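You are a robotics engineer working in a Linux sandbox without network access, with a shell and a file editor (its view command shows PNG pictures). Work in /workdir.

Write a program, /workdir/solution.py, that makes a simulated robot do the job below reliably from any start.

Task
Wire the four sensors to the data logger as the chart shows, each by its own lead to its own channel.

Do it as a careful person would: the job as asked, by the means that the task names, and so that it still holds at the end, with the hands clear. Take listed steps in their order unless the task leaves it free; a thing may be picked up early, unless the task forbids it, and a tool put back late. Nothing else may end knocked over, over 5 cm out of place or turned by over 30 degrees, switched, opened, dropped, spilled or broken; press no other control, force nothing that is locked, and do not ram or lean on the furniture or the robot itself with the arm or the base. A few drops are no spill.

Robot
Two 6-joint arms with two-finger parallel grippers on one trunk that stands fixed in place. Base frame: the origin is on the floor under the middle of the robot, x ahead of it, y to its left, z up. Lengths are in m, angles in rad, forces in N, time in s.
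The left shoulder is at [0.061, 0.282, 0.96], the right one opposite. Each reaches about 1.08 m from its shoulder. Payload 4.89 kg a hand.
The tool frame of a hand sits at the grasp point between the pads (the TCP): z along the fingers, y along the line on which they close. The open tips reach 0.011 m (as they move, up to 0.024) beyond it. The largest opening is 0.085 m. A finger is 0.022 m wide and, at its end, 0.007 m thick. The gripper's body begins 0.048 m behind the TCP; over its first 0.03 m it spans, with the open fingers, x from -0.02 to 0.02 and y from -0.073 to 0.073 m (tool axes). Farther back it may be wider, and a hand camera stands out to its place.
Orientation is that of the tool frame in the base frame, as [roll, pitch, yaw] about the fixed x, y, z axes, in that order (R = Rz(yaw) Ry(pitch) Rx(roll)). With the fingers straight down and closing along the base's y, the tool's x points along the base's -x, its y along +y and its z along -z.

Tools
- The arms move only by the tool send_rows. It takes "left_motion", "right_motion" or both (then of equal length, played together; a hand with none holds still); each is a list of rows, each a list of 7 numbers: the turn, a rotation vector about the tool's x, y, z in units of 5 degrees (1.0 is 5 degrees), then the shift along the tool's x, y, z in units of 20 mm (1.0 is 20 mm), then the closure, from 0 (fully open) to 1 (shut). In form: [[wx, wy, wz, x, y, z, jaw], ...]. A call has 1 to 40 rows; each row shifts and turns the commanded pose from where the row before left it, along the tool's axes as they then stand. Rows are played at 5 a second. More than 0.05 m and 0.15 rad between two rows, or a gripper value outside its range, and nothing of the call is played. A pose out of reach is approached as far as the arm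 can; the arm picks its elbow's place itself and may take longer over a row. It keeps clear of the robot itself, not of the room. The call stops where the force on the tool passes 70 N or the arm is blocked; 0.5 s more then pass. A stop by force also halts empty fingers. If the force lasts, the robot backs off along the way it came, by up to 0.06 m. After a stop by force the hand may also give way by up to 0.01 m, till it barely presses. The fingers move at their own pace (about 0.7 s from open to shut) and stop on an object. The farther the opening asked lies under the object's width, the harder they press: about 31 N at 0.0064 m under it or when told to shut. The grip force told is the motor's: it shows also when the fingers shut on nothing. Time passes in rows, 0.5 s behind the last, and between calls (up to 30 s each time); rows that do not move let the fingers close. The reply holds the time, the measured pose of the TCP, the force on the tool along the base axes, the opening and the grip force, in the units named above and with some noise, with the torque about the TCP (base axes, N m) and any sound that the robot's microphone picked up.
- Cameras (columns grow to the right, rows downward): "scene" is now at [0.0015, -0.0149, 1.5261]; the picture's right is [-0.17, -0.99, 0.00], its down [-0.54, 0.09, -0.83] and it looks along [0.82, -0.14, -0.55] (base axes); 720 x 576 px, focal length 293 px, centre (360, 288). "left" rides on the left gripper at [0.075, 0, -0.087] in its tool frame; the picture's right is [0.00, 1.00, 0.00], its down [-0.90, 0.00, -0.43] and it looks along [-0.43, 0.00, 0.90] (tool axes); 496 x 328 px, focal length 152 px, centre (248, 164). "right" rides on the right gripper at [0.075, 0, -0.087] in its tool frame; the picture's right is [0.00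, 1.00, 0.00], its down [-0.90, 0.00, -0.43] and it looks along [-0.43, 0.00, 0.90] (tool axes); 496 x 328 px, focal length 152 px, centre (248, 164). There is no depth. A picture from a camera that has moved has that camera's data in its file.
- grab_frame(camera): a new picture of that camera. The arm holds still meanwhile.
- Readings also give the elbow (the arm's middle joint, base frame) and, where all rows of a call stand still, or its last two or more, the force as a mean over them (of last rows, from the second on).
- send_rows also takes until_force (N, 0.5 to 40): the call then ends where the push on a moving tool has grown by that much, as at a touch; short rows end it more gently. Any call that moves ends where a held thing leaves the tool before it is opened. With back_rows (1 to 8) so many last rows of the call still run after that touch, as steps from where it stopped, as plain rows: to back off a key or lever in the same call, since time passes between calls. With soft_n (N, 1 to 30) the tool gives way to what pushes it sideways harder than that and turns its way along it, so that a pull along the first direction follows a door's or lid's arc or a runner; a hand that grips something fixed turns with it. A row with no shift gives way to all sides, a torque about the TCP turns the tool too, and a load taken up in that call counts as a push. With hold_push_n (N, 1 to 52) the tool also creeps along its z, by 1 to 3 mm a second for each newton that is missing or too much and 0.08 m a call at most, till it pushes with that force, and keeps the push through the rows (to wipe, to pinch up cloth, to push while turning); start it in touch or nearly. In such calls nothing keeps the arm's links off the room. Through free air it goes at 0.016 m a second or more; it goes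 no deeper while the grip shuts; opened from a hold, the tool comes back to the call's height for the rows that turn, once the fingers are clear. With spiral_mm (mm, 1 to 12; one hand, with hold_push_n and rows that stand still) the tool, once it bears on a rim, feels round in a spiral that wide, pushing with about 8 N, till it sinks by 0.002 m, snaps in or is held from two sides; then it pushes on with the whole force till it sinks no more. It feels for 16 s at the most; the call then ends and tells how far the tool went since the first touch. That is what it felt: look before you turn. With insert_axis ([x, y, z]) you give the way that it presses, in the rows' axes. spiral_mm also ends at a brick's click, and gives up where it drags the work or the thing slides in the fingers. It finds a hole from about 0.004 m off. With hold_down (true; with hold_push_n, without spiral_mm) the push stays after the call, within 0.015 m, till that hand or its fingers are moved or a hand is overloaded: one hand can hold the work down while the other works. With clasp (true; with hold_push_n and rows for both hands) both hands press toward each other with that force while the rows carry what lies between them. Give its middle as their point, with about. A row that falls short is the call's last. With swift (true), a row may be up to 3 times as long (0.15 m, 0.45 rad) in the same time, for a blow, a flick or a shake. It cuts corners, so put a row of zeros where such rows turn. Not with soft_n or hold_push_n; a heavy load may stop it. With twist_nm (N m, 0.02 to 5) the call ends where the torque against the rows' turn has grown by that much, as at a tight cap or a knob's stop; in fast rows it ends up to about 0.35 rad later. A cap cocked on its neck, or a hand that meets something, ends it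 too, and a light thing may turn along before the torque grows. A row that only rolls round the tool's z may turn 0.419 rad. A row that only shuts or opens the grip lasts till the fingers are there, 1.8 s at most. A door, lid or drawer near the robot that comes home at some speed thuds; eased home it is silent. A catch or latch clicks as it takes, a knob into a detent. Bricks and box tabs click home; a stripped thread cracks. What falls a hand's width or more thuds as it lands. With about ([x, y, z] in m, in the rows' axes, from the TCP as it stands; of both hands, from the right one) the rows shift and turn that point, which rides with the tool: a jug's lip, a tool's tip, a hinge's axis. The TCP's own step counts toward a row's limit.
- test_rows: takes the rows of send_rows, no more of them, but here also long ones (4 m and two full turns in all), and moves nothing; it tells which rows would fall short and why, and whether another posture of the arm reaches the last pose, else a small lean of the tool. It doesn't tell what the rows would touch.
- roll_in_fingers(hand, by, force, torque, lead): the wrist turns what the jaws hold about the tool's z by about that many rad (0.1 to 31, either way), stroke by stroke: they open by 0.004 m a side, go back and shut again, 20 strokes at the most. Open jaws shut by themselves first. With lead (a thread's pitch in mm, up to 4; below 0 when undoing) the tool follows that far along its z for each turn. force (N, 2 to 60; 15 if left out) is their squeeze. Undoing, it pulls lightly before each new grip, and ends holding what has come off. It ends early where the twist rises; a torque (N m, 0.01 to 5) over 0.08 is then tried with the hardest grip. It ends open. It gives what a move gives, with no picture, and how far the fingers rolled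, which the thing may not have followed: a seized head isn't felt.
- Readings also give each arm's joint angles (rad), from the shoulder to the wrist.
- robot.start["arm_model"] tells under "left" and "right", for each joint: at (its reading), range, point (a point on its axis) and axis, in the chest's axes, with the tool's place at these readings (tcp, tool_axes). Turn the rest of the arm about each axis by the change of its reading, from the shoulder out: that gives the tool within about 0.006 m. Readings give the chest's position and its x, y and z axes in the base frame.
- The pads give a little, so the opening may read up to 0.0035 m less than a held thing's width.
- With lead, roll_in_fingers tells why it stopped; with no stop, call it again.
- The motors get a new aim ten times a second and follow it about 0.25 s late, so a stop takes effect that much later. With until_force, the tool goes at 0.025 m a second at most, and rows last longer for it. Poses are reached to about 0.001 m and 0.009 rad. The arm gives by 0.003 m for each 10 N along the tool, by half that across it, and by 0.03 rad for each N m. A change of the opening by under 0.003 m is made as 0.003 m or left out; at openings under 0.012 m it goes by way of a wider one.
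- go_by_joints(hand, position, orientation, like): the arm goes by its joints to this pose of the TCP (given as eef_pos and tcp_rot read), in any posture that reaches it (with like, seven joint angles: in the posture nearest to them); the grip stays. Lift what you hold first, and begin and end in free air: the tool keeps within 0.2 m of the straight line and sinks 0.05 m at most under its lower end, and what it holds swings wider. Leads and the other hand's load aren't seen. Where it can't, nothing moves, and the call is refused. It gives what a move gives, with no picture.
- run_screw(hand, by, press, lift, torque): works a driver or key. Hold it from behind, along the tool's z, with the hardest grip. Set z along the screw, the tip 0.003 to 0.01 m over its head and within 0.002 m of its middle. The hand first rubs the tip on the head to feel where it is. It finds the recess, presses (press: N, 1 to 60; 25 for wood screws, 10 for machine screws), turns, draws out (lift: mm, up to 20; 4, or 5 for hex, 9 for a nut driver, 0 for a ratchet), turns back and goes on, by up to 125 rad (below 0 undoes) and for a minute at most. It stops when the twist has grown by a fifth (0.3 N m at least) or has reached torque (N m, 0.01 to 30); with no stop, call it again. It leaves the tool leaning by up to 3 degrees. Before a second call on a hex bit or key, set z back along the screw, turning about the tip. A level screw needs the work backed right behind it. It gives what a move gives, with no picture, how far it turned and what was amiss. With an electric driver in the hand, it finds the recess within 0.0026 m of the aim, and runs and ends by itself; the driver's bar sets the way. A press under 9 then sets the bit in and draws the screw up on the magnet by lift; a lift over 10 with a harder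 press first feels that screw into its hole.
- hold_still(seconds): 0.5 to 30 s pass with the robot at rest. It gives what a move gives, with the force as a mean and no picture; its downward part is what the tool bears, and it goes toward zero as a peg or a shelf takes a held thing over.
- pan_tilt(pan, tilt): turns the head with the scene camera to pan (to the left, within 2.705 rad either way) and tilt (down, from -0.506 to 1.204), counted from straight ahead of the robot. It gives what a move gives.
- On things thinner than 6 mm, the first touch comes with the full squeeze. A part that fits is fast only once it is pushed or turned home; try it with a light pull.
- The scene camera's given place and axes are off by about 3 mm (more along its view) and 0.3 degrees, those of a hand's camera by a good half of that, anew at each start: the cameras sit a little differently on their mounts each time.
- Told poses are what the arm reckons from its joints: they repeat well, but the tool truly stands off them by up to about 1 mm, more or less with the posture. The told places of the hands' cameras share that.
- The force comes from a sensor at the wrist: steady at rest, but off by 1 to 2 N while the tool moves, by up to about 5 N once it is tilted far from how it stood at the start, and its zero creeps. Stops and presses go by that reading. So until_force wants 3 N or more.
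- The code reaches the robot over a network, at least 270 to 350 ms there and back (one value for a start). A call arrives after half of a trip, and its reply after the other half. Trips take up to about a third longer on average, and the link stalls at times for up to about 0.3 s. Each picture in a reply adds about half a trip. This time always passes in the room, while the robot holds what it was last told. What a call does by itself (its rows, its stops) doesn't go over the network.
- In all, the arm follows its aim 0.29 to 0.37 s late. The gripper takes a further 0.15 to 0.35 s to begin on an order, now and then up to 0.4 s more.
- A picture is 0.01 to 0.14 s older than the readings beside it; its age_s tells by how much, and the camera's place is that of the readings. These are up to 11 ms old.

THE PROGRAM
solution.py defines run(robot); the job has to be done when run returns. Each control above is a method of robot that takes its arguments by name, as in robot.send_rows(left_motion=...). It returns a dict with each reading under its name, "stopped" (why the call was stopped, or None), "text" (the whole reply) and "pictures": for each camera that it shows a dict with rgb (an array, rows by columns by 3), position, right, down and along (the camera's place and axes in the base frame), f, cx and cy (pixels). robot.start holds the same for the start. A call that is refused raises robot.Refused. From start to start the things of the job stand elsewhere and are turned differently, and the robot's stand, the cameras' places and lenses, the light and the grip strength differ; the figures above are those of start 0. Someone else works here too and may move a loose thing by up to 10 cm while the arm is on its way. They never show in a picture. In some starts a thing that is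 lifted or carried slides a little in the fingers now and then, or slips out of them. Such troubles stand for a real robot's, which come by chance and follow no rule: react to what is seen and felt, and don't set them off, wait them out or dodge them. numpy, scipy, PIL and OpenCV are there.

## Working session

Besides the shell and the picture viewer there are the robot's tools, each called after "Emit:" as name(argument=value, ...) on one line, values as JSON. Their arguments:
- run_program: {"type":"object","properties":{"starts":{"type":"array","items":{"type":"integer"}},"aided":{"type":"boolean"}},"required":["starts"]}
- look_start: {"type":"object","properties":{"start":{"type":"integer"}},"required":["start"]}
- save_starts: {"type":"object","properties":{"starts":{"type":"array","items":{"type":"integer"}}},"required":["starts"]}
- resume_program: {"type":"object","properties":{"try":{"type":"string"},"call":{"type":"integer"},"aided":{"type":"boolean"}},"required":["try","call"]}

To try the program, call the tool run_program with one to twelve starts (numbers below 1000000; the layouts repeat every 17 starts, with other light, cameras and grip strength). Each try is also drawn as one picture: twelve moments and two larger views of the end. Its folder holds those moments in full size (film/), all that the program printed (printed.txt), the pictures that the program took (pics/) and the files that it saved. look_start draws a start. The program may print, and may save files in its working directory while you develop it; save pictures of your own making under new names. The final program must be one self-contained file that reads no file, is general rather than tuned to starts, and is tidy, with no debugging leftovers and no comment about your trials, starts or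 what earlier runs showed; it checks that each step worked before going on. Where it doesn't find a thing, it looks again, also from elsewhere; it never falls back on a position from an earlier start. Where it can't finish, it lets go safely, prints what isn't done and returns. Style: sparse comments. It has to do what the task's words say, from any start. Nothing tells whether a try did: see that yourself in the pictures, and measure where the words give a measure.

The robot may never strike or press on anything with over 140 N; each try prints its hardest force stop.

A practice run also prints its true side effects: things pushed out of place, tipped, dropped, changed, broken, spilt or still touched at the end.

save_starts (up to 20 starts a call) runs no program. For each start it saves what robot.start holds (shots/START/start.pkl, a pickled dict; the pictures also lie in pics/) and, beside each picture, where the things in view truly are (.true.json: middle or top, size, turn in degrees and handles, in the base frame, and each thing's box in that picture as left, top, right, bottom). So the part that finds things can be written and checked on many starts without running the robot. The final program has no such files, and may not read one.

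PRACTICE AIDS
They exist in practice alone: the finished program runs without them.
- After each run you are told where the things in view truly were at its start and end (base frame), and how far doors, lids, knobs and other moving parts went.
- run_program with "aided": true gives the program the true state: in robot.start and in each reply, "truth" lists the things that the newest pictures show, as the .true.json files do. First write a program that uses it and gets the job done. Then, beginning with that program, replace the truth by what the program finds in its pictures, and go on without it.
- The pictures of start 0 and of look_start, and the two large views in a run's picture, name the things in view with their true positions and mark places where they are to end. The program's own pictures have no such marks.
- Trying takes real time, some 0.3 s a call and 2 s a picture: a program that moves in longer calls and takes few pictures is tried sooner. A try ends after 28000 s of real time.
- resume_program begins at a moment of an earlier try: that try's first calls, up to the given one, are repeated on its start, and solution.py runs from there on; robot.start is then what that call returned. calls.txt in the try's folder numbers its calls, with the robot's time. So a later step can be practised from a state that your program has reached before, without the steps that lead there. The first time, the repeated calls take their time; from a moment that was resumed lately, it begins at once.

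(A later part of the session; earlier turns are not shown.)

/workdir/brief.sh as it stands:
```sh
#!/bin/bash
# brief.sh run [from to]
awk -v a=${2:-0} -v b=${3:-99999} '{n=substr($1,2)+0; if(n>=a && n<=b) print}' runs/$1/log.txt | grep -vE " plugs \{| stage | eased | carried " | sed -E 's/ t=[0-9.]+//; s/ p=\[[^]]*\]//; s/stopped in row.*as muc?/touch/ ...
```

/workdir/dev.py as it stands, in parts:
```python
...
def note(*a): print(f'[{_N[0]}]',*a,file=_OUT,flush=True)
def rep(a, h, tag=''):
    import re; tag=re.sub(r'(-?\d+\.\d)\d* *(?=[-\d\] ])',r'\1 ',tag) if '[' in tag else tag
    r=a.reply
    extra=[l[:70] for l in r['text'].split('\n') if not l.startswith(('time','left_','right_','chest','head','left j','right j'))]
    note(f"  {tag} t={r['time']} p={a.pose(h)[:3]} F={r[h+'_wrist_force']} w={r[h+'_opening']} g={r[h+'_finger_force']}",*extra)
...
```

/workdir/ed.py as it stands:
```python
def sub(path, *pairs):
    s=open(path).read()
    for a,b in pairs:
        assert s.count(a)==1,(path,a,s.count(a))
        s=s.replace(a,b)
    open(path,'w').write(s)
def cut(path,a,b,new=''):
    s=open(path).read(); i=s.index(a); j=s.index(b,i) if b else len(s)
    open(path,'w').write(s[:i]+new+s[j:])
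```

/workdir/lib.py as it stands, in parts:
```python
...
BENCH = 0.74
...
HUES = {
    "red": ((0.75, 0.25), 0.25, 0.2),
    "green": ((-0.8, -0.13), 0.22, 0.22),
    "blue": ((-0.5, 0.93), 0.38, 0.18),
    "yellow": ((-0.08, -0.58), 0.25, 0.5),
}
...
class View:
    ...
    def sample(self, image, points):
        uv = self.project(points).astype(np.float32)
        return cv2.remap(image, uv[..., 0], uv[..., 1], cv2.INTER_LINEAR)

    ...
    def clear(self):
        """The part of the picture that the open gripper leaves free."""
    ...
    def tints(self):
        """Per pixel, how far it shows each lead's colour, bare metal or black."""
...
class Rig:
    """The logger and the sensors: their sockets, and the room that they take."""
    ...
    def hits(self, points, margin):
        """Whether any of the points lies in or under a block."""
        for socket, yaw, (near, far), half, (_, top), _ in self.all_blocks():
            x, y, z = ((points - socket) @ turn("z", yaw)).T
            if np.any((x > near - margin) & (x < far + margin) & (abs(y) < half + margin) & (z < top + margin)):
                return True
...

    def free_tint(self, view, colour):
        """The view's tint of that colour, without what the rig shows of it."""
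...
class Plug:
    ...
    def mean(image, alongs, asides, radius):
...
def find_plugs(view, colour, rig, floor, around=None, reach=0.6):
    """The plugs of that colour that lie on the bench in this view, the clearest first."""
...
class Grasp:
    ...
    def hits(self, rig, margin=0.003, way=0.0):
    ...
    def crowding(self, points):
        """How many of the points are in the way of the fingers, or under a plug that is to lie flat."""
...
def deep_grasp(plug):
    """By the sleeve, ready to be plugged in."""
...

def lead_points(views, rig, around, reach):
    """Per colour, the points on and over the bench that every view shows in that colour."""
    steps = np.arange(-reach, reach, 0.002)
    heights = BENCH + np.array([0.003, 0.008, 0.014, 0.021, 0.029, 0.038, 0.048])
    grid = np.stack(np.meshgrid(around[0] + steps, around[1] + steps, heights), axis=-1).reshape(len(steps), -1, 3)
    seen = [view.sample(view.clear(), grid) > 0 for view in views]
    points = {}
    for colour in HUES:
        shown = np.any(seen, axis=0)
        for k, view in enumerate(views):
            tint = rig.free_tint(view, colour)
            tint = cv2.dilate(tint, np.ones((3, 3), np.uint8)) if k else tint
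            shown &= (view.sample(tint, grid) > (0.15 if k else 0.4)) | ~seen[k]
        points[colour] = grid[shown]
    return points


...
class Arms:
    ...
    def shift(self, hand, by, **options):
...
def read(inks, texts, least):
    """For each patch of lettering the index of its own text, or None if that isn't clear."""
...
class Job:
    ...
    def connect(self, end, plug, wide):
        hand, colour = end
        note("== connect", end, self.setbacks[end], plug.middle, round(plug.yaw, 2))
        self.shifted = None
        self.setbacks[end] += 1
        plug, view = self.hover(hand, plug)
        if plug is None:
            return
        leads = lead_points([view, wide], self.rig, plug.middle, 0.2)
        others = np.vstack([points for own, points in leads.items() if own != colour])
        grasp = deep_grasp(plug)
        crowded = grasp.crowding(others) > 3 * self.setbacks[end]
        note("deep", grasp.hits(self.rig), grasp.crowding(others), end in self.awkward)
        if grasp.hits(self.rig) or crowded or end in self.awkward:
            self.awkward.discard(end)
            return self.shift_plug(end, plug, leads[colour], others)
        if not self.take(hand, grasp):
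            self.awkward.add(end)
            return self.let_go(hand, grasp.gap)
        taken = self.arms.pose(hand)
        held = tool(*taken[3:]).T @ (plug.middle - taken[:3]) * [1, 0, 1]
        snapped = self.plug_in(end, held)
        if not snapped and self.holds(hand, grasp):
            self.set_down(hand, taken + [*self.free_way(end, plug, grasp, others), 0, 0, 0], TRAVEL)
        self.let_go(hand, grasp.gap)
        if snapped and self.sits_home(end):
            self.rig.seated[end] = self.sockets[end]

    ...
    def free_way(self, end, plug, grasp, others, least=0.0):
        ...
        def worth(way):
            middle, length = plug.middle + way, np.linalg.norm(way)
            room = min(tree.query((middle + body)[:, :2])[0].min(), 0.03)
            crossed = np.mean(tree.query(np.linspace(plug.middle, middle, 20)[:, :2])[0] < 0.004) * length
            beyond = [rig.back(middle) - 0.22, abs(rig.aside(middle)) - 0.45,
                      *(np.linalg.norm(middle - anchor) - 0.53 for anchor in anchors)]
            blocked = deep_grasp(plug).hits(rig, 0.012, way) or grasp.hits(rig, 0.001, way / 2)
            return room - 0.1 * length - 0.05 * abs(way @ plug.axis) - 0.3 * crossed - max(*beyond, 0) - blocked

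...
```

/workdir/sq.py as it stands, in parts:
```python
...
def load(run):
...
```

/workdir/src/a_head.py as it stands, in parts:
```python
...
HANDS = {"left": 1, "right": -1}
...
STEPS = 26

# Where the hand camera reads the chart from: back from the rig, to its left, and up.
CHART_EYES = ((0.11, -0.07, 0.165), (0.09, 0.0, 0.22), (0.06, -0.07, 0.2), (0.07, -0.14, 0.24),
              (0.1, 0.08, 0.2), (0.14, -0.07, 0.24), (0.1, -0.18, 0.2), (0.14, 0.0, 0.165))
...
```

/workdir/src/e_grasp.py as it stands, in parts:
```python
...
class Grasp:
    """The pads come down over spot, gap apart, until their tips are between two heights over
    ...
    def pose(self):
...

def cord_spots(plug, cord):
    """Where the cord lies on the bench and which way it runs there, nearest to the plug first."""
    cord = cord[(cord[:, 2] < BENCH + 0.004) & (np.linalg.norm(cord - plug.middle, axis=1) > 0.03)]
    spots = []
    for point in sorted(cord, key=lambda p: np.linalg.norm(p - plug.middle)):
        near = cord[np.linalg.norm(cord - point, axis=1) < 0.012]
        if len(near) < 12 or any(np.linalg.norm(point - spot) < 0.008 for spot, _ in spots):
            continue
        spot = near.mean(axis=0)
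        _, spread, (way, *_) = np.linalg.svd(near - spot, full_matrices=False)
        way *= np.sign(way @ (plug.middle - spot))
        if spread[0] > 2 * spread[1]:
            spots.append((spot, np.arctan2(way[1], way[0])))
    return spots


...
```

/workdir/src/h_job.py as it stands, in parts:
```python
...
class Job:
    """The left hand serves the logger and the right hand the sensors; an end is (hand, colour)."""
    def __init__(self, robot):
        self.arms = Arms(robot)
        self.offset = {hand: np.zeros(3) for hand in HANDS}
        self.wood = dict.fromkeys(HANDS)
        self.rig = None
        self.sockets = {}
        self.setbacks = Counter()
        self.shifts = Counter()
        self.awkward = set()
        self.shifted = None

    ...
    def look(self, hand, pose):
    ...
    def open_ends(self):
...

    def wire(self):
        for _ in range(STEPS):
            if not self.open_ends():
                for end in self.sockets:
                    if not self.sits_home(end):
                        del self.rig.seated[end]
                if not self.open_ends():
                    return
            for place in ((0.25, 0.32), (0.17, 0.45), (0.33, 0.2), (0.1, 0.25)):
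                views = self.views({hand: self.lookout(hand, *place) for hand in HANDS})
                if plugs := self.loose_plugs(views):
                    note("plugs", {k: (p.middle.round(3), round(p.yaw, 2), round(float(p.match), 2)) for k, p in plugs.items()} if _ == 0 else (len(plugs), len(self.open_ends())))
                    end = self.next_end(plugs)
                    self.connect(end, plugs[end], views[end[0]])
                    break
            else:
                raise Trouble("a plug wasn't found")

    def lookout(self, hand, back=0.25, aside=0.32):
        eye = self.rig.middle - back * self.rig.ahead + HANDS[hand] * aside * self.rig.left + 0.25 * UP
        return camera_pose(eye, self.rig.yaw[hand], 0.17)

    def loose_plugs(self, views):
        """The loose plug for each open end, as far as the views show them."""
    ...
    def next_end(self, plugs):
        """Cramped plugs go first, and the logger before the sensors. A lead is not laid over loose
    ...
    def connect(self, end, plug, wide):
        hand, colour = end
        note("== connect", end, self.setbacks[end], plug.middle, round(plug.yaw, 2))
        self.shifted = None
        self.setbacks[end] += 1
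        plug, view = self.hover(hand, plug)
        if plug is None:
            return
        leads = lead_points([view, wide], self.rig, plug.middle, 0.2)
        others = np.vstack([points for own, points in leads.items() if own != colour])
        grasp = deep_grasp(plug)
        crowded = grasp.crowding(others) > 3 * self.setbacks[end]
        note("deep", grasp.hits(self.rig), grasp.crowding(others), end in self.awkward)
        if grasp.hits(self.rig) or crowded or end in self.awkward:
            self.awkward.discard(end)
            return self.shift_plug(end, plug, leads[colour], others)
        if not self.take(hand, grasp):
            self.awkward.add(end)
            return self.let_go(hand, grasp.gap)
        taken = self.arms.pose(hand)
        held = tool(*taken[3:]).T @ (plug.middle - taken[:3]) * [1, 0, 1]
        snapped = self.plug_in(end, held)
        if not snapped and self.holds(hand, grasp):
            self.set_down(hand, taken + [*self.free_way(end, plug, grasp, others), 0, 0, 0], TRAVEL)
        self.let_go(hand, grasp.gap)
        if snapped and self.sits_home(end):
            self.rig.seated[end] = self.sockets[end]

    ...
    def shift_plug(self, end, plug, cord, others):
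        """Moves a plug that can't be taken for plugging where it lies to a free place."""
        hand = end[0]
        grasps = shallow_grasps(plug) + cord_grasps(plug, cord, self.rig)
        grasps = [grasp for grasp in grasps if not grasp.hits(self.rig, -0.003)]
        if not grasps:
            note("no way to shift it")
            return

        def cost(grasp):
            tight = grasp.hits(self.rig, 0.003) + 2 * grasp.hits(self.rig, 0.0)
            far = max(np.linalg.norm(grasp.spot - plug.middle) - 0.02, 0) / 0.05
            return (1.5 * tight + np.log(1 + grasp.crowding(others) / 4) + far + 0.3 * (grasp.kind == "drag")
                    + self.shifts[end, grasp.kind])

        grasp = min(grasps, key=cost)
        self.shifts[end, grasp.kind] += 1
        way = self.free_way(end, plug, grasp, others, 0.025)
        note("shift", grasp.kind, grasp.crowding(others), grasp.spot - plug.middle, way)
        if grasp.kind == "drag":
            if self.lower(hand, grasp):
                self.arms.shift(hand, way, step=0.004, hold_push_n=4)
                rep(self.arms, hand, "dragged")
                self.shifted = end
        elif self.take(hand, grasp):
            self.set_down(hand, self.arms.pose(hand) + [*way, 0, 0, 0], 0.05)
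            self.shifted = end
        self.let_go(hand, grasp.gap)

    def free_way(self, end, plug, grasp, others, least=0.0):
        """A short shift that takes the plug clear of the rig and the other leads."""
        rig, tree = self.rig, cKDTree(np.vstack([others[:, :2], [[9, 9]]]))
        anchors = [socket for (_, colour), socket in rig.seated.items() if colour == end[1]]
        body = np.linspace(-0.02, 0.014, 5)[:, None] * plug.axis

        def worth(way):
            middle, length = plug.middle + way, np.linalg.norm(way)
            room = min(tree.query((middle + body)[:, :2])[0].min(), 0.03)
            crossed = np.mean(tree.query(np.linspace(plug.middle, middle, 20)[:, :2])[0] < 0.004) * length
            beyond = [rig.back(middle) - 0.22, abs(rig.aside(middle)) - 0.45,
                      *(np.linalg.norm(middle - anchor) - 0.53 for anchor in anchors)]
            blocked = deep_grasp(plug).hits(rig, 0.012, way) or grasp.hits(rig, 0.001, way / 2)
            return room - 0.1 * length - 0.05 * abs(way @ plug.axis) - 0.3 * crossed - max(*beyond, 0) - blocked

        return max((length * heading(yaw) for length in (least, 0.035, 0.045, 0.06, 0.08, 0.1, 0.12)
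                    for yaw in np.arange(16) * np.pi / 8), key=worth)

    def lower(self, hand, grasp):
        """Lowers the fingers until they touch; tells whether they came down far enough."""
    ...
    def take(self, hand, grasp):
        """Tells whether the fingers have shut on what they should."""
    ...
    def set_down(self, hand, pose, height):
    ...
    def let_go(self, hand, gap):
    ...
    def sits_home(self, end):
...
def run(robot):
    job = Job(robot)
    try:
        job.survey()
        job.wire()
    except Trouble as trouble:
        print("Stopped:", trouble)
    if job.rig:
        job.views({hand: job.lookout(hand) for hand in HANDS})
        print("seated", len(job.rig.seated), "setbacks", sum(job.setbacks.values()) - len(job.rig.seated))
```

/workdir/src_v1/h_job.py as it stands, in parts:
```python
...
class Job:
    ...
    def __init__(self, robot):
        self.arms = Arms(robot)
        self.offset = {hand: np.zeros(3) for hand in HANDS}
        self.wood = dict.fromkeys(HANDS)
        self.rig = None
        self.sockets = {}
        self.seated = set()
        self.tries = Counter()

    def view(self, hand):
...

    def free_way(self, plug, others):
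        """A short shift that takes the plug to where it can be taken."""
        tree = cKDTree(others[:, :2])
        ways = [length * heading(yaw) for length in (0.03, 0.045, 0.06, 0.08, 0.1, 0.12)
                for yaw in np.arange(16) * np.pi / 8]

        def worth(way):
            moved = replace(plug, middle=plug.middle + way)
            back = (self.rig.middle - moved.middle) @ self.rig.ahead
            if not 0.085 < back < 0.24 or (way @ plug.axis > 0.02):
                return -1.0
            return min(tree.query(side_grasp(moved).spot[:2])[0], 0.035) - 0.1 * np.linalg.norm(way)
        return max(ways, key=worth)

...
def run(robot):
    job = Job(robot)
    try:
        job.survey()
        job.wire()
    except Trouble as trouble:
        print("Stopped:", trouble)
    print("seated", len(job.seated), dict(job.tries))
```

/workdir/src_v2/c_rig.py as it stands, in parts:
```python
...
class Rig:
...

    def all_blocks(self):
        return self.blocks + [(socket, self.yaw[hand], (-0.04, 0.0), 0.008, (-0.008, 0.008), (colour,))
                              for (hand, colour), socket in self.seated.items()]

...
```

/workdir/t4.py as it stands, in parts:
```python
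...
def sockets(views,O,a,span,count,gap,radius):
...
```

View /workdir/runs/018_start31/film.png

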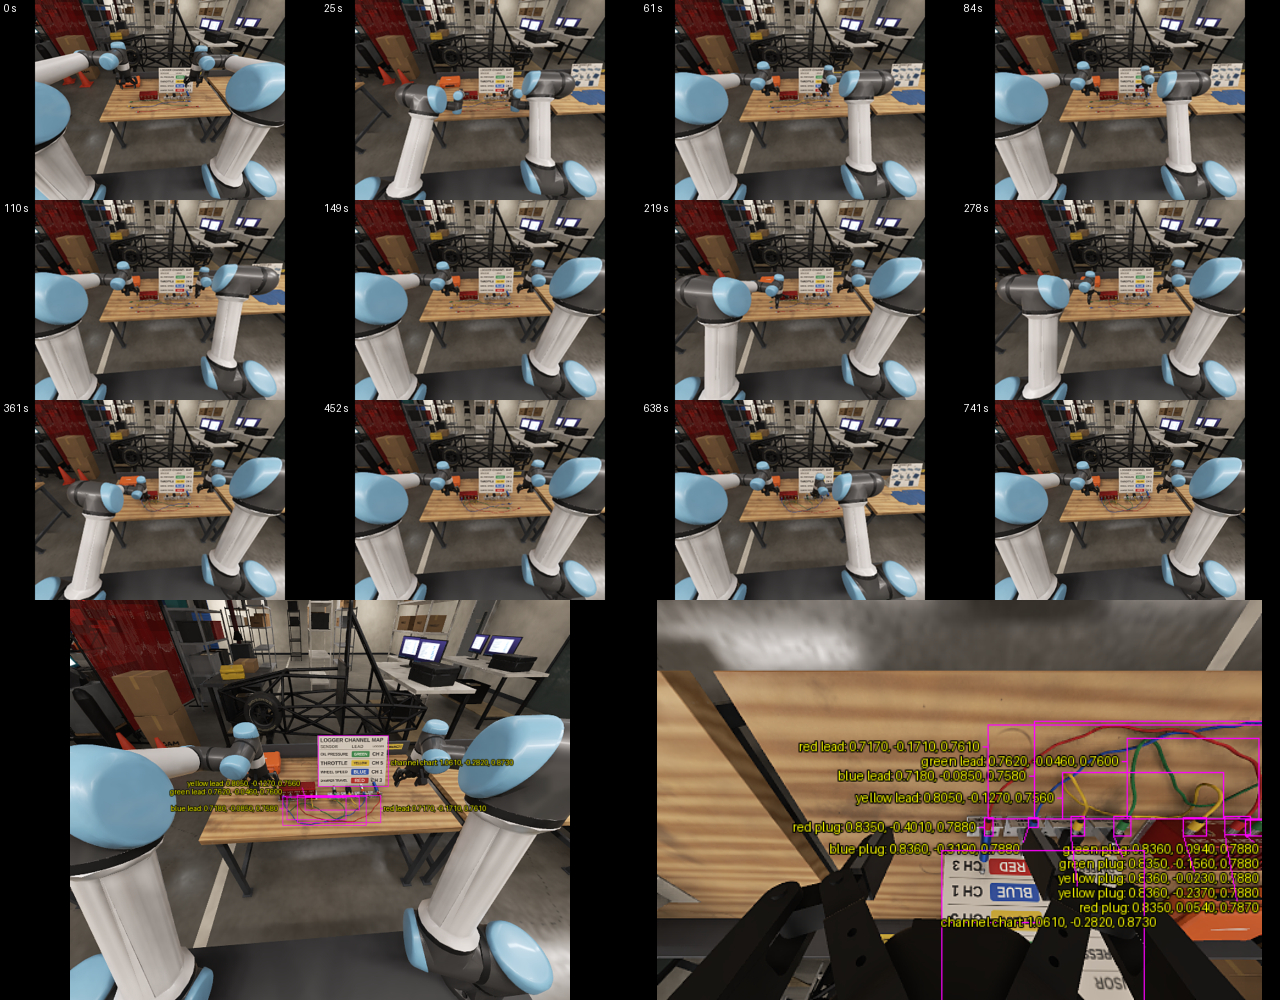

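```bash
cd /workdir; ./brief.sh 018_start18 44 66 | cut -c1-110; ./brief.sh 018_start37 44 66| cut -c1-110; ./brief.sh 018_start19 197 206; grep depth runs/018_start26/log.txt | tail -8 | tr '\n' ' '; python3 - <<'E'
from sq import *
ims=[]
for run,ns in (('018_start37',(155,168,182,193)),('018_start24',(145,158,169,183)),('018_start19',(199,246,102,113))):
    D=load(run); row=[]
    for n in ns:
        e=min((e for e in D['log'] if 'hover' in e['tags']),key=lambda e:abs(e['n']-n))
        im=cv2.imread(e['file'])[20:220,120:376]; im=cv2.resize(im,None,fx=1.45,fy=1.45,interpolation=cv2.INTER_CUBIC); cv2.putText(im,f"{run} {e['n']}",(5,20),0,0.6,(0,255,255),2); row.append(im)
    ims.append(np.hstack(row))
cv2.imwrite('v/a.png',np.vstack(ims))
E
```

```text
[45] down 0.0011 F=[0.2,-1.2,0.4] w=0.0223 touch
[47] grip F=[0.8,-1.0,-0.1] w=0.0139
[52] touch [-3.0 -0.0 -0.1 1.7 1.0 ] F=[-0.2,-0.9,1.3] w=0.0139 touch
[53] push [-2.9 -0.1 0.0 3.7 -3.9 ] F=[-6.5,-0.9,1.8] w=0.0139
[54] push [ -2.8 -0.0 0.2 1.2 -10.9 ] F=[-17.3,-3.5,3.3] w=0.0139
[56] spiral [ 1.7 1.0 -3.8 -3.7 -1.9 ] F=[-0.4,-1.6,1.1] w=0.0139 went: [0.0047,0.0014,-0.0043] stopped in row
[58] push [ 1.7 1.0 -3.6 -3.3 -7.9 ] F=[-6.8,-1.5,2.2] w=0.0139
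[59] push [ 2.8 1.3 -3.5 -6.3 -12.9 ] F=[-14.0,-3.2,3.5] w=0.0139
[60] push [ 5.3 1.1 -3.8 -3.7 -10.9 ] F=[-11.7,-1.1,3.5] w=0.0139 heard: snap
[65] depth right green 13.5 1.0
[45] down 0.0011 F=[0.2,0.9,1.1] w=0.0216 touch
[47] grip F=[0.3,0.4,0.2] w=0.0135
[52] touch [-7.7 0.3 -0.1 4.0 -0.9 ] F=[-1.2,-0.1,-0.3] w=0.0135 touch
[53] push [-7.7 0.3 -0.0 3.6 -5.9 ] F=[-7.2,-1.2,1.5] w=0.0135
[54] push [ -7.6 0.3 0.1 5.6 -10.9 ] F=[-16.8,-1.1,3.1] w=0.0135
[56] spiral [ -2.2 0.1 -3.9 7.8 -12.9 ] F=[-10.7,4.8,2.0] w=0.0135 went: [0.0051,-0.0002,-0.0043]
[58] push [ -2.1 0.1 -3.8 7.8 -15.9 ] F=[-13.0,2.4,1.6] w=0.0135
[59] push [ 0.4 0.3 -3.9 7.8 -15.9 ] F=[-12.9,1.5,1.5] w=0.0135
[60] push [ 2.1 0.3 -3.9 5.9 -19.9 ] F=[-16.0,1.4,2.4] w=0.0135 heard: snap
[65] depth right green 14.0 1.0
[197] plugs (3,3)
[197] == connect right green 0 [ 0.791 -0.2928 0.7462] -1.5
[199] hover [ 0.0006 -0.0004 0. ] 0.01 0.99
[199] deep False 0 False
[202] down 0.0007 F=[-0.2,-0.5,1.3] w=0.022 touch
[204] grip F=[0.0,-0.3,0.9] w=0.0189
[232] depth ('left', 'green') 14.5 0.84 [234] depth ('right', 'green') 15.5 1.0 [236] depth ('left', 'yellow') 16.0 0.98 [238] depth ('right', 'yellow') 14.0 1.0 [240] depth ('left', 'blue') 16.0 0.97 [242] depth ('right', 'blue') 13.5 1.0 [244] depth ('left', 'red') 17.0 0.84 [246] depth ('right', 'red') 14.5 1.0 
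```

View /workdir/v/a.png

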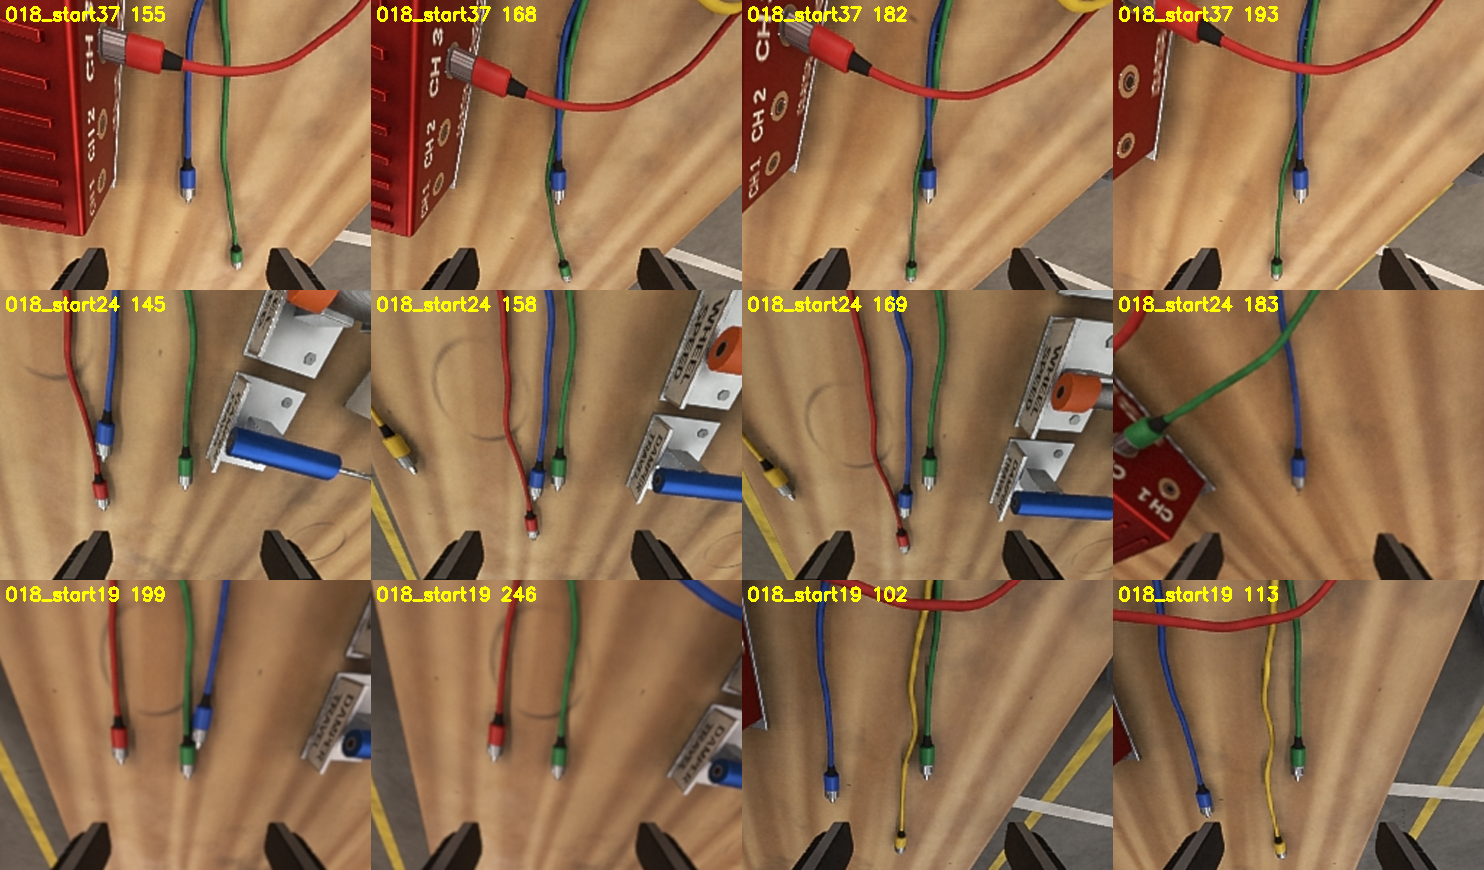

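```bash
cd /workdir; python3 - <<'E'
from sq import *
np.set_printoptions(precision=1,suppress=True,linewidth=200)
for run in sorted(glob.glob('runs/01[678]_*')):
    D=pickle.load(open(run+'/log.pkl','rb')); L,R=D['rows']['left'],D['rows']['right']
    x0=round(L[:,0].mean()/0.05)*0.05
    print(run[5:].ljust(12),'L z',(L[:,2]-.788)*1e3,'R z',(R[:,2]-.788)*1e3,'R x',(R[:,0]-x0)*1e3,'dy',np.diff(R[:,1])*1e3+82)
E
./brief.sh 018_start37 153 204 | grep -E "connect|shift|deep" | cut -c1-110;  ./brief.sh 018_start24 143 204 | grep -E "connect|shift|deep" | cut -c1-110
```

```text
016_start1   L z [-1.4 -1.4 -1.3 -1.2 -1.2] R z [2.5 2.6 2.8 3. ] R x [0.5 0.4 0.4 0.4] dy [ 0.1 -0.1 -0.1]
016_start10  L z [-1.1 -1.2 -1.3 -1.5 -1.6] R z [-0.7 -0.6 -0.5 -0.4] R x [ 0.8 -0.  -1.1 -2. ] dy [-0.8 -0.1  0.5]
016_start13  L z [-0.9 -0.8 -0.8 -0.7 -0.7] R z [0.3 0.4 0.6 0.8] R x [0.3 0.3 0.2 0.1] dy [-0.2 -0.2 -0.1]
016_start14  L z [-0.7 -0.7 -0.7 -0.6 -0.5] R z [-1.2 -1.2 -1.2 -0.9] R x [-0.4 -0.   0.1 -0. ] dy [ 0.2 -0.1  0.1]
016_start16  L z [-0.5 -0.5 -0.5 -0.4 -0.4] R z [-1.  -1.1 -1.5 -1.7] R x [-1.5 -1.5 -1.5 -1.4] dy [-0.1 -0.1 -0.1]
016_start7   L z [-1.  -0.9 -1.  -1.  -1. ] R z [-1.1 -0.9 -0.8 -0.4] R x [-2.3 -1.8 -1.3 -1. ] dy [0.3 0.  0.1]
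017_start17  L z [-0.8 -0.8 -0.9 -0.9 -0.8] R z [-0.5 -0.5 -0.6 -0.7] R x [-1.1 -1.8 -2.4 -3. ] dy [-0.3 -0.   0.4]
017_start20  L z [-0.5 -0.8 -1.  -1.1 -1.4] R z [ 0.4  0.4  0.1 -0.2] R x [-1.3 -1.4 -1.1 -0.7] dy [-0.  -0.1 -0.1]
017_start22  L z [-1.5 -1.5 -1.3 -1.2 -1. ] R z [ 0.3  0.1 -0.2 -0.4] R x [-1.3 -0.8 -0.2  0.3] dy [ 0.3 -0.1 -0.3]
017_start23  L z [0.2 0.3 0.1 0.3 0.4] R z [-1.1 -0.9 -0.7 -0.7] R x [-2.1 -2.1 -2.2 -2.2] dy [0.  0.1 0.1]
017_start25  L z [-0.7 -0.8 -0.8 -0.9 -0.9] R z [-0.7 -0.7 -0.7 -0.7] R x [0.4 0.3 0.4 0.4] dy [ 0.  -0.1  0. ]
017_start28  L z [-0.7 -0.6 -0.5 -0.5 -0.4] R z [-0.7 -0.5 -0.5 -0.3] R x [ 1.   0.4  0.2 -0.3] dy [-0.3 -0.   0.1]
017_start29  L z [-1.  -1.1 -1.  -1.1 -1.1] R z [-0.6 -0.6 -0.8 -0.8] R x [-1.1 -1.  -0.6 -0.3] dy [ 0.4  0.1 -0.1]
017_start30  L z [-1.4 -1.3 -1.1 -0.9 -0.8] R z [-0.1 -0.1  0.   0.2] R x [-0.5 -0.3 -0.5 -0.7] dy [-0.  -0.1  0. ]
017_start32  L z [-1.4 -1.4 -1.4 -1.2 -1.1] R z [-0.2 -0.4 -0.5 -0.6] R x [-0.2  0.1  0.3  0.5] dy [ 0.2 -0.1 -0.2]
018_start18  L z [-0.8 -0.8 -0.7 -0.6 -0.5] R z [1.8 1.9 2.  2.1] R x [-2.2 -1.8 -1.5 -1. ] dy [ 0.3  0.1 -0.2]
018_start19  L z [-2.3 -2.5 -2.5 -2.6 -2.6] R z [-0.6 -0.6 -1.  -1. ] R x [-0.2 -0.6 -0.8 -1.1] dy [-0.2 -0.1  0.2]
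018_start21  L z [-0.8 -0.8 -1.  -1.  -1.2] R z [-1.  -0.8 -0.7 -0.7] R x [-0.3 -0.6 -0.3  0. ] dy [-0.1  0.1 -0.1]
018_start24  L z [-0.1 -0.2 -0.2 -0.3 -0.3] R z [-1.5 -1.2 -1.  -0.7] R x [-1.  -1.  -0.8 -0.6] dy [ 0.1  0.1 -0.1]
018_start26  L z [-1.2 -1.3 -1.3 -1.3 -1.3] R z [-0.8 -0.5 -0.4 -0.7] R x [ 0.5  0.1 -0.1  0.2] dy [-0.3 -0.1 -0.2]
018_start27  L z [-0.7 -0.9 -0.8 -0.9 -0.7] R z [-0.9 -0.7 -0.4 -0.2] R x [ 0.2  0.  -0.2 -0.3] dy [-0.1  0.1  0.1]
018_start31  L z [-0.2 -0.2 -0.2 -0.3 -0.2] R z [-0.7 -0.9 -1.1 -1.2] R x [-0.6 -1.1 -1.5 -1.7] dy [-0.4  0.   0.1]
018_start33  L z [0.2 0.2 0.1 0.2 0.1] R z [-1.4 -1.3 -1.4 -1.4] R x [-1.2 -1.2 -0.7 -0.5] dy [ 0.1 -0.  -0.1]
018_start37  L z [-2.2 -2.  -1.9 -1.9 -1.8] R z [-0.3 -0.3  0.   0.3] R x [0.6 0.5 0.4 0.1] dy [-0.3 -0.2 -0.1]
[153] == connect left blue 0 [0.8365 0.1916 0.745 ] 1.8
[155] deep True 0 False
[155] shift shallow 0 [-0.0033 0.0126 0. ] [-0.0566 -0.0566 0. ]
[166] == connect left blue 1 [0.8142 0.1696 0.745 ] 1.98
[168] deep False 9 False
[168] shift pinch 0 [ 0.0171 -0.0414 -0.002 ] [-0.0231 -0.0096 0. ]
[180] == connect left blue 2 [0.7931 0.1675 0.745 ] 2.06
[182] deep False 34 False
[182] shift drag 0 [ 0.0114 -0.0325 -0.002 ] [-0.025 0. 0. ]
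[191] == connect left blue 3 [0.7809 0.1764 0.745 ] 2.05
[193] deep False 74 False
[193] shift drag 0 [ 0.0119 -0.0317 -0.002 ] [-0.0231 -0.0096 0. ]
[202] == connect right red 0 [ 0.74 -0.4457 0.7469] -1.56
[204] deep False 0 False
[143] == connect right green 0 [ 0.8824 -0.3022 0.7459] -1.3
[145] deep True 0 False
[145] shift shallow 0 [ 0.0015 -0.0058 0. ] [-0.0739 0.0306 0. ]
[156] == connect right green 1 [ 0.8275 -0.2749 0.7459] -1.44
[158] deep False 150 False
[158] shift drag 0 [-0.001 0.045 -0.0029] [0. 0.025 0. ]
[167] == connect right green 2 [ 0.8298 -0.25 0.7459] -1.49
[169] deep False 61 False
[169] shift pinch 0 [-0.0019 0.0597 -0.0029] [-0.08 0. 0. ]
[181] == connect left blue 0 [0.8175 0.3337 0.7468] 1.1
[183] deep False 0 False
```

```bash
cd /workdir; cp lib.py lib_old.py; python3 - <<'E'
from ed import *
cut('src/e_grasp.py','def lead_points',None,'''def lead_points(near, wide, rig, around, reach):
    """Per colour, the points on and over the bench that both views show in that colour, as far as they can."""
    steps = np.arange(-reach, reach, 0.002)
    heights = BENCH + np.array([0.003, 0.008, 0.014, 0.021, 0.029, 0.038, 0.048])
    grid = np.stack(np.meshgrid(around[0] + steps, around[1] + steps, heights), axis=-1).reshape(len(steps), -1, 3)

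    def from_afar(tint):
        return wide.sample(cv2.dilate(tint, np.ones((3, 3), np.uint8)), grid) > 0.15

    in_near, in_wide = (view.sample(view.clear(), grid) > 0 for view in (near, wide))
    hidden = ~in_wide | (grid[..., 2] == heights[0]) & from_afar(wide.tints["any"])
    points = {}
    for colour in HUES:
        close, far = near.sample(rig.free_tint(near, colour), grid) > 0.4, from_afar(rig.free_tint(wide, colour))
        points[colour] = grid[np.where(in_near, close & (far | hidden), in_wide & far)]
    return points


''')
sub('src/h_job.py',('lead_points([view, wide], self.rig','lead_points(view, wide, self.rig'),
 ('0.05 * abs(way @ plug.axis)','max(0.03 * way @ plug.axis, -0.25 * way @ plug.axis)'))
E
./mk.sh; cat > t18.py <<'E'
from sq import *
import lib_old
res=[];ims=[]
for run in sorted(glob.glob('runs/01[78]_*')):
    run=run[5:]; D=load(run); rig=Rig(D['rows']['left'],D['rows']['right']); wide={}
    L=D['log']
    for k,e in enumerate(L):
        if 'wire' in e['tags'][:3] and 'views' in e['tags']: wide[e['hand']]=e
        if 'hover' in e['tags'] and 'hover' not in L[k+1]['tags']:
            rig.seated={x:D['sockets'][x] for x in e['seated']}
            v=view(run,D,e); w=view(run,D,wide[e['hand']]); c=e['end'][1]
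            ps=find_plugs(v,c,rig,rig.floor[e['hand']],v.tcp,0.05)
            if not ps: continue
            p=ps[0]; g=deep_grasp(p)
            if g.hits(rig): continue
            n=[g.crowding(np.vstack([q for o,q in l.items() if o!=c])) for l in (lib_old.lead_points([v,w],rig,p.middle,0.06),lead_points(v,w,rig,p.middle,0.06))]
            res.append(n)
            if n[0]<12 and n[1]>3:
                im=cv2.imread(e['file'])[50:200,170:326]; im=cv2.resize(im,None,fx=1.9,fy=1.9,interpolation=cv2.INTER_CUBIC); cv2.putText(im,f"{run[9:]}:{e['n']} {n}",(5,20),0,0.6,(0,255,255),2); ims.append(im)
print(len(res),[r for r in res if r[0]!=r[1]])
while len(ims)%5: ims.append(ims[0]*0)
cv2.imwrite('v/a.png',np.vstack([np.hstack(ims[k:k+5]) for k in range(0,len(ims),5)]))
E
python3 t18.py
```

```text
181 [[np.int64(31), np.int64(33)], [np.int64(25), np.int64(44)], [np.int64(81), np.int64(82)], [np.int64(43), np.int64(44)], [np.int64(119), np.int64(127)], [np.int64(96), np.int64(113)], [np.int64(0), np.int64(3)], [np.int64(43), np.int64(50)], [np.int64(11), np.int64(27)], [np.int64(9), np.int64(27)], [np.int64(34), np.int64(49)]]
```

View /workdir/v/a.png

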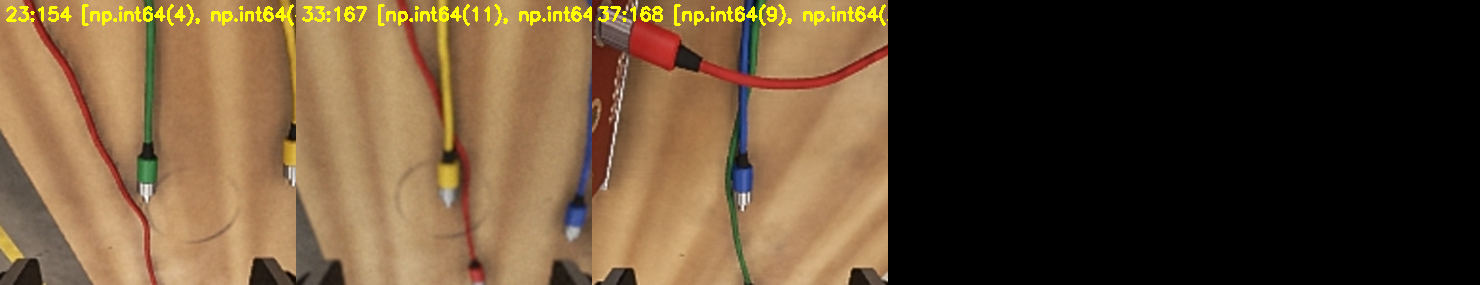

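```bash
cd /workdir; python3 - <<'E'
from ed import *
cut('src/e_grasp.py','def cord_spots','def lead_points','''def cord_spots(cord):
    """Places where the cord lies on the bench, each with the way that it runs there."""
    cord = cord[cord[:, 2] < BENCH + 0.004]
    spots = []
    for point in cord:
        near = cord[np.linalg.norm(cord - point, axis=1) < 0.012]
        if len(near) < 12 or any(np.linalg.norm(point - spot) < 0.008 for spot, _ in spots):
            continue
        spot = near.mean(axis=0)
        _, spread, (way, *_) = np.linalg.svd(near - spot, full_matrices=False)
        if spread[0] > 2 * spread[1]:
            spots.append((spot, way))
    return spots


def drag_grasp(spot, rig):
    """Under the shut tips, with the gripper's narrow side to the rig."""
    return Grasp("drag", spot, rig.yaw["left"], 0.0, 0.0, (0.0025, 0.012))


def cord_grasps(plug, cord, rig):
    """Pinches and drags along the plug's cord."""
    spots = cord_spots(cord[np.linalg.norm(cord - plug.middle, axis=1) > 0.03])
    grasps = []
    for spot, way in spots or [(plug.middle - 0.04 * plug.axis, plug.axis)]:
        x, y, _ = way * np.sign(way @ (plug.middle - spot))
        grasps.append(Grasp("pinch", spot, np.arctan2(y, x), 0.0, 0.014, (-0.0015, 0.003), (0.0015, 0.007)))
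        grasps += [drag_grasp(spot + ahead * rig.ahead, rig) for ahead in (0.003, -0.005)]
    return grasps


''')
cut('src/h_job.py','    def wire(self)','    def lookout','''    def wire(self):
        for _ in range(STEPS):
            if not self.open_ends():
                for end in self.sockets:
                    if not self.sits_home(end):
                        del self.rig.seated[end]
                if not self.open_ends():
                    return
            for place in LOOKOUTS:
                views = self.views({hand: self.lookout(hand, place) for hand in HANDS})
                if plugs := self.loose_plugs(views):
                    note("plugs", len(plugs), len(self.open_ends()))
                    end = self.next_end(plugs)
                    self.connect(end, plugs[end], views[end[0]])
                    break
            else:
                end = min(self.open_ends(), key=self.tries.__getitem__)
                self.tries[end] += 1
                self.fetch(end)

''')
sub('src/h_job.py',('''    def lookout(self, hand, back=0.25, aside=0.32):
''','''    def lookout(self, hand, place=LOOKOUTS[0]):
        back, aside = place
'''),
 ('''        if plug is None:
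            return
        leads''','''        if plug is None:
            return self.fetch(end)
        leads'''),
 ('''        if grasp.kind == "drag":
            if self.lower(hand, grasp):
                self.arms.shift(hand, way, step=0.004, hold_push_n=4)
                rep(self.arms, hand, "dragged")
                self.shifted = end
        elif self.take(hand, grasp):
            self.set_down(hand, self.arms.pose(hand) + [*way, 0, 0, 0], 0.05)
            self.shifted = end
        self.let_go(hand, grasp.gap)
''','''        if self.slide(hand, grasp, way):
            self.shifted = end

    def fetch(self, end):
        """Drags a lead whose plug is out of sight or reach toward the open bench, by its outermost cord."""
        rig, (hand, colour) = self.rig, end
        middle = rig.middle - 0.15 * rig.ahead
        views = [self.look(hand, self.lookout(hand, place)) for place in LOOKOUTS[::3]]
        leads = lead_points(*views, rig, middle + HANDS[hand] * 0.2 * rig.left, 0.3)
        spots = [spot for spot, _ in cord_spots(leads.pop(colour)) if 0.03 < rig.back(spot) < 0.27]
        grasps = [grasp for spot in spots if not (grasp := drag_grasp(spot, rig)).hits(rig)]
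        note("fetch", end, len(spots), len(grasps))
        if grasps:
            others, root = np.vstack(list(leads.values())), rig.anchor(colour, middle - HANDS[hand] * 0.3 * rig.left)
            grasp = max(grasps, key=lambda g: np.linalg.norm(g.spot - root) - 0.03 * np.log1p(g.crowding(others)))
            way = (middle - grasp.spot) * [1, 0.2, 0]
            note("shift drag", grasp.spot, way)
            self.slide(hand, grasp, 0.12 * way / np.linalg.norm(way))

    def slide(self, hand, grasp, way):
        """Drags or lifts a lead by that way and lets it go; tells whether it got hold."""
        if grasp.kind == "drag":
            if reached := self.lower(hand, grasp):
                self.arms.shift(hand, way, step=0.004, hold_push_n=4, until_force=9)
                rep(self.arms, hand, "dragged")
        elif reached := self.take(hand, grasp):
            self.set_down(hand, self.arms.pose(hand) + [*way, 0, 0, 0], 0.05)
        self.let_go(hand, grasp.gap)
        return reached
'''),
 ('''        anchors = [socket for (_, colour), socket in rig.seated.items() if colour == end[1]]
''',''),
 ('''abs(rig.aside(middle)) - 0.45,
                      *(np.linalg.norm(middle - anchor) - 0.53 for anchor in anchors)]''','''abs(rig.aside(middle)) - 0.45,
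                      np.linalg.norm(middle - rig.anchor(plug.colour, middle)) - 0.53]'''),
 ('def free_way(self, end, plug,','def free_way(self, plug,'),
 ('self.free_way(end, plug, grasp, others), 0','self.free_way(plug, grasp, others), 0'),
 ('self.free_way(end, plug, grasp, others, 0.025)','self.free_way(plug, grasp, others, 0.025)'),
)
s=open('src/h_job.py').read().replace('self.setbacks','self.tries').replace('job.setbacks','job.tries'); open('src/h_job.py','w').write(s)
sub('src/c_rig.py',('''    def all_blocks(self):''','''    def anchor(self, colour, otherwise):
        """The socket that holds one end of that lead."""
        return next((socket for (_, own), socket in self.seated.items() if own == colour), otherwise)

    def all_blocks(self):'''))
sub('src/a_head.py',('''# Where the hand camera reads the chart from: back from the rig, to its left, and up.
''','''# Places for a hand camera: back from the rig, aside from its middle and, for the chart, up.
LOOKOUTS = ((0.25, 0.32), (0.17, 0.45), (0.33, 0.2), (0.1, 0.25))
'''))
E
cat > exp4.py <<'E'

import pickle as _p
def _exp(robot):
    D=_p.load(open(f'/workdir/runs/{RUN}/log.pkl','rb'))
    job=Job(robot); job.offset,job.wood,job.sockets=D['offset'],D['wood'],D['sockets']; job.rig=rig=Rig(D['rows']['left'],D['rows']['right'])
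    rig.seated={e:job.sockets[e] for e in [x for x in D['log'] if x['n']<=CALL+1][-1]['seated']}
    PREP(job)
    job.wire()
    job.views({h:job.lookout(h) for h in HANDS}); print('seated',len(rig.seated))
_run=_exp
E
./mkx.sh exp4.py "RUN='017_start20'; CALL=269; STEPS=7; PREP=lambda j:0"; sed -n 268,271p runs/017_start20/calls.txt
```

```text
268 674.2 s send_rows
269 674.5 s grab_frame
270 675.1 s grab_frame
271 678.5 s send_rows
```

Emit:
resume_program(try="017_start20", call=269, aided=true)

```text
start 20: the program ran to its end; ended at 912 s after 100 calls; force stops 0; side effects: none; picture: runs/019_start20/film.png
truly, at the start (base frame, m): green lead middle [0.843, -0.017, 0.744]; green plug middle [0.8, 0.298, 0.747], turned 6.0 degrees; green plug middle [0.87, -0.334, 0.747], turned -173.0 degrees; yellow lead middle [0.815, -0.161, 0.743]; yellow plug middle [0.77, 0.153, 0.747], turned 19.0 degrees; yellow plug middle [0.826, -0.481, 0.747], turned -178.0 degrees; blue lead middle [0.873, -0.092, 0.744]; blue plug middle [0.829, 0.223, 0.747], turned 11.0 degrees; blue plug middle [0.893, -0.409, 0.747], turned -174.0 degrees; red lead middle [0.735, -0.134, 0.743]; red plug middle [0.73, 0.187, 0.747], turned -180.0 degrees; red plug middle [0.74, -0.455, 0.747], turned -179.0 degrees
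truly, at the end (base frame, m): green lead middle [0.767, 0.047, 0.772]; green plug middle [0.886, 0.144, 0.789], turned 88.0 degrees; green plug middle [0.885, -0.105, 0.787], turned -80.0 degrees; yellow lead middle [0.733, -0.08, 0.757]; yellow plug middle [0.886, 0.027, 0.788], turned 117.0 degrees; yellow plug middle [0.884, -0.187, 0.788], turned 91.0 degrees; blue lead middle [0.774, -0.055, 0.757]; blue plug middle [0.885, 0.182, 0.787], turned -86.0 degrees; blue plug middle [0.885, -0.269, 0.787], turned 99.0 degrees; red lead middle [0.766, -0.129, 0.759]; red plug middle [0.884, 0.104, 0.787], turned -36.0 degrees; red plug middle [0.886, -0.351, 0.788], turned -92.0 degrees
seated 8
```

```bash
cd /workdir; grep -vE "push|touch \[|eased|stage|depth" runs/019_start20/log.txt | cut -c1-150 | head -50; python3 - <<'E'
import cv2,glob,numpy as np
fs=sorted(glob.glob('/workdir/runs/019_start20/pics/*left.png'),key=lambda f:int(f.split('/')[-1].split('_')[0]))
print(len(fs)); ims=[cv2.imread(f) for f in fs]
ims=[cv2.putText(cv2.resize(im,None,fx=0.6,fy=0.6,interpolation=cv2.INTER_AREA),str(k),(5,20),0,0.6,(0,255,255),2) for k,im in enumerate(ims)][5:25]
while len(ims)%5: ims.append(ims[0]*0)
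cv2.imwrite('/workdir/v/a.png',np.vstack([np.hstack(ims[k:k+5]) for k in range(0,len(ims),5)]))
E
```

```text
[6] plugs 1 1
[6] == connect ('left', 'green') 0 [0.9665 0.3313 0.7461] 1.68
[7]   !! left hand out of reach, approached as far as the arm can: row 15 (row 15: joint 3 at its end (1 is at the shoulder); short by 0.007 m and 0.0
[9]   !! left hand out of reach, approached as far as the arm can: row 1 (row 1: joint 3 at its end (1 is at the shoulder); short by 0.006 m and 0.035
[12] hover [-0.0562 -0.124   0.    ] -1.15 0.7
[14] hover [0.0036 0.0094 0.    ] -3.38 0.64
[18] fetch ('left', 'green') 15 12
[18] shift drag [ 0.7653 -0.0465  0.743 ] [-0.0162 -0.0072  0.    ]
[21]   down 0.0052 t=714.4 p=[ 0.7661 -0.047   0.7687] F=[-0.5, -0.2, 1.9] w=0.0 g=20.1 stopped in row 13 (left hand): the force on the tool changed b
[22]   dragged t=721.8 p=[ 0.6577 -0.0969  0.7635] F=[0.7, 0.3, 1.9] w=0.0 g=20.0
[27] plugs 1 1
[27] == connect ('left', 'green') 1 [0.9514 0.3205 0.7461] 1.12
[29] hover [-0.0005 -0.0007  0.    ] -0.09 0.95
[29] deep False 0 False
[32]   down 0.0002 t=745.4 p=[0.946  0.3113 0.7655] F=[-0.9, -0.1, 1.2] w=0.0216 g=0.1 stopped in row 11 (left hand): the force on the tool changed by
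[34]   grip t=749.0 p=[0.9461 0.3115 0.7666] F=[-1.0, -0.2, 0.5] w=0.014 g=24.9
[36]    truth - held [-2.2 -1.1  2.5] 80 85.0
[46]   spiral [-0.9 -1.1 0.7 11.6 -5.9 ] t=789.8 p=[0.8738 0.1449 0.8085] F=[-1.0, 1.1, 1.1] w=0.0135 g=24.5 the left tool went since the first touch:
[52]   carried t=813.4 p=[0.9462 0.3116 0.7809] F=[-0.9, 0.1, -0.1] w=0.0135 g=24.6
[58] plugs 1 1
[58] == connect ('left', 'green') 2 [0.9517 0.3227 0.7461] 1.28
[60] hover [ 0.0003 -0.0011  0.    ] -0.2 0.93
[60] deep False 0 False
[63]   down 0.0002 t=839.5 p=[0.9477 0.3132 0.7655] F=[-0.8, 0.4, 1.5] w=0.0224 g=0.1 stopped in row 13 (left hand): the force on the tool changed by 
[65]   grip t=843.1 p=[0.9477 0.3133 0.7662] F=[-0.7, 0.1, 0.5] w=0.0135 g=24.8
[67]    truth - held [-3.4 -0.8  2.3] 83 86.0
21
```

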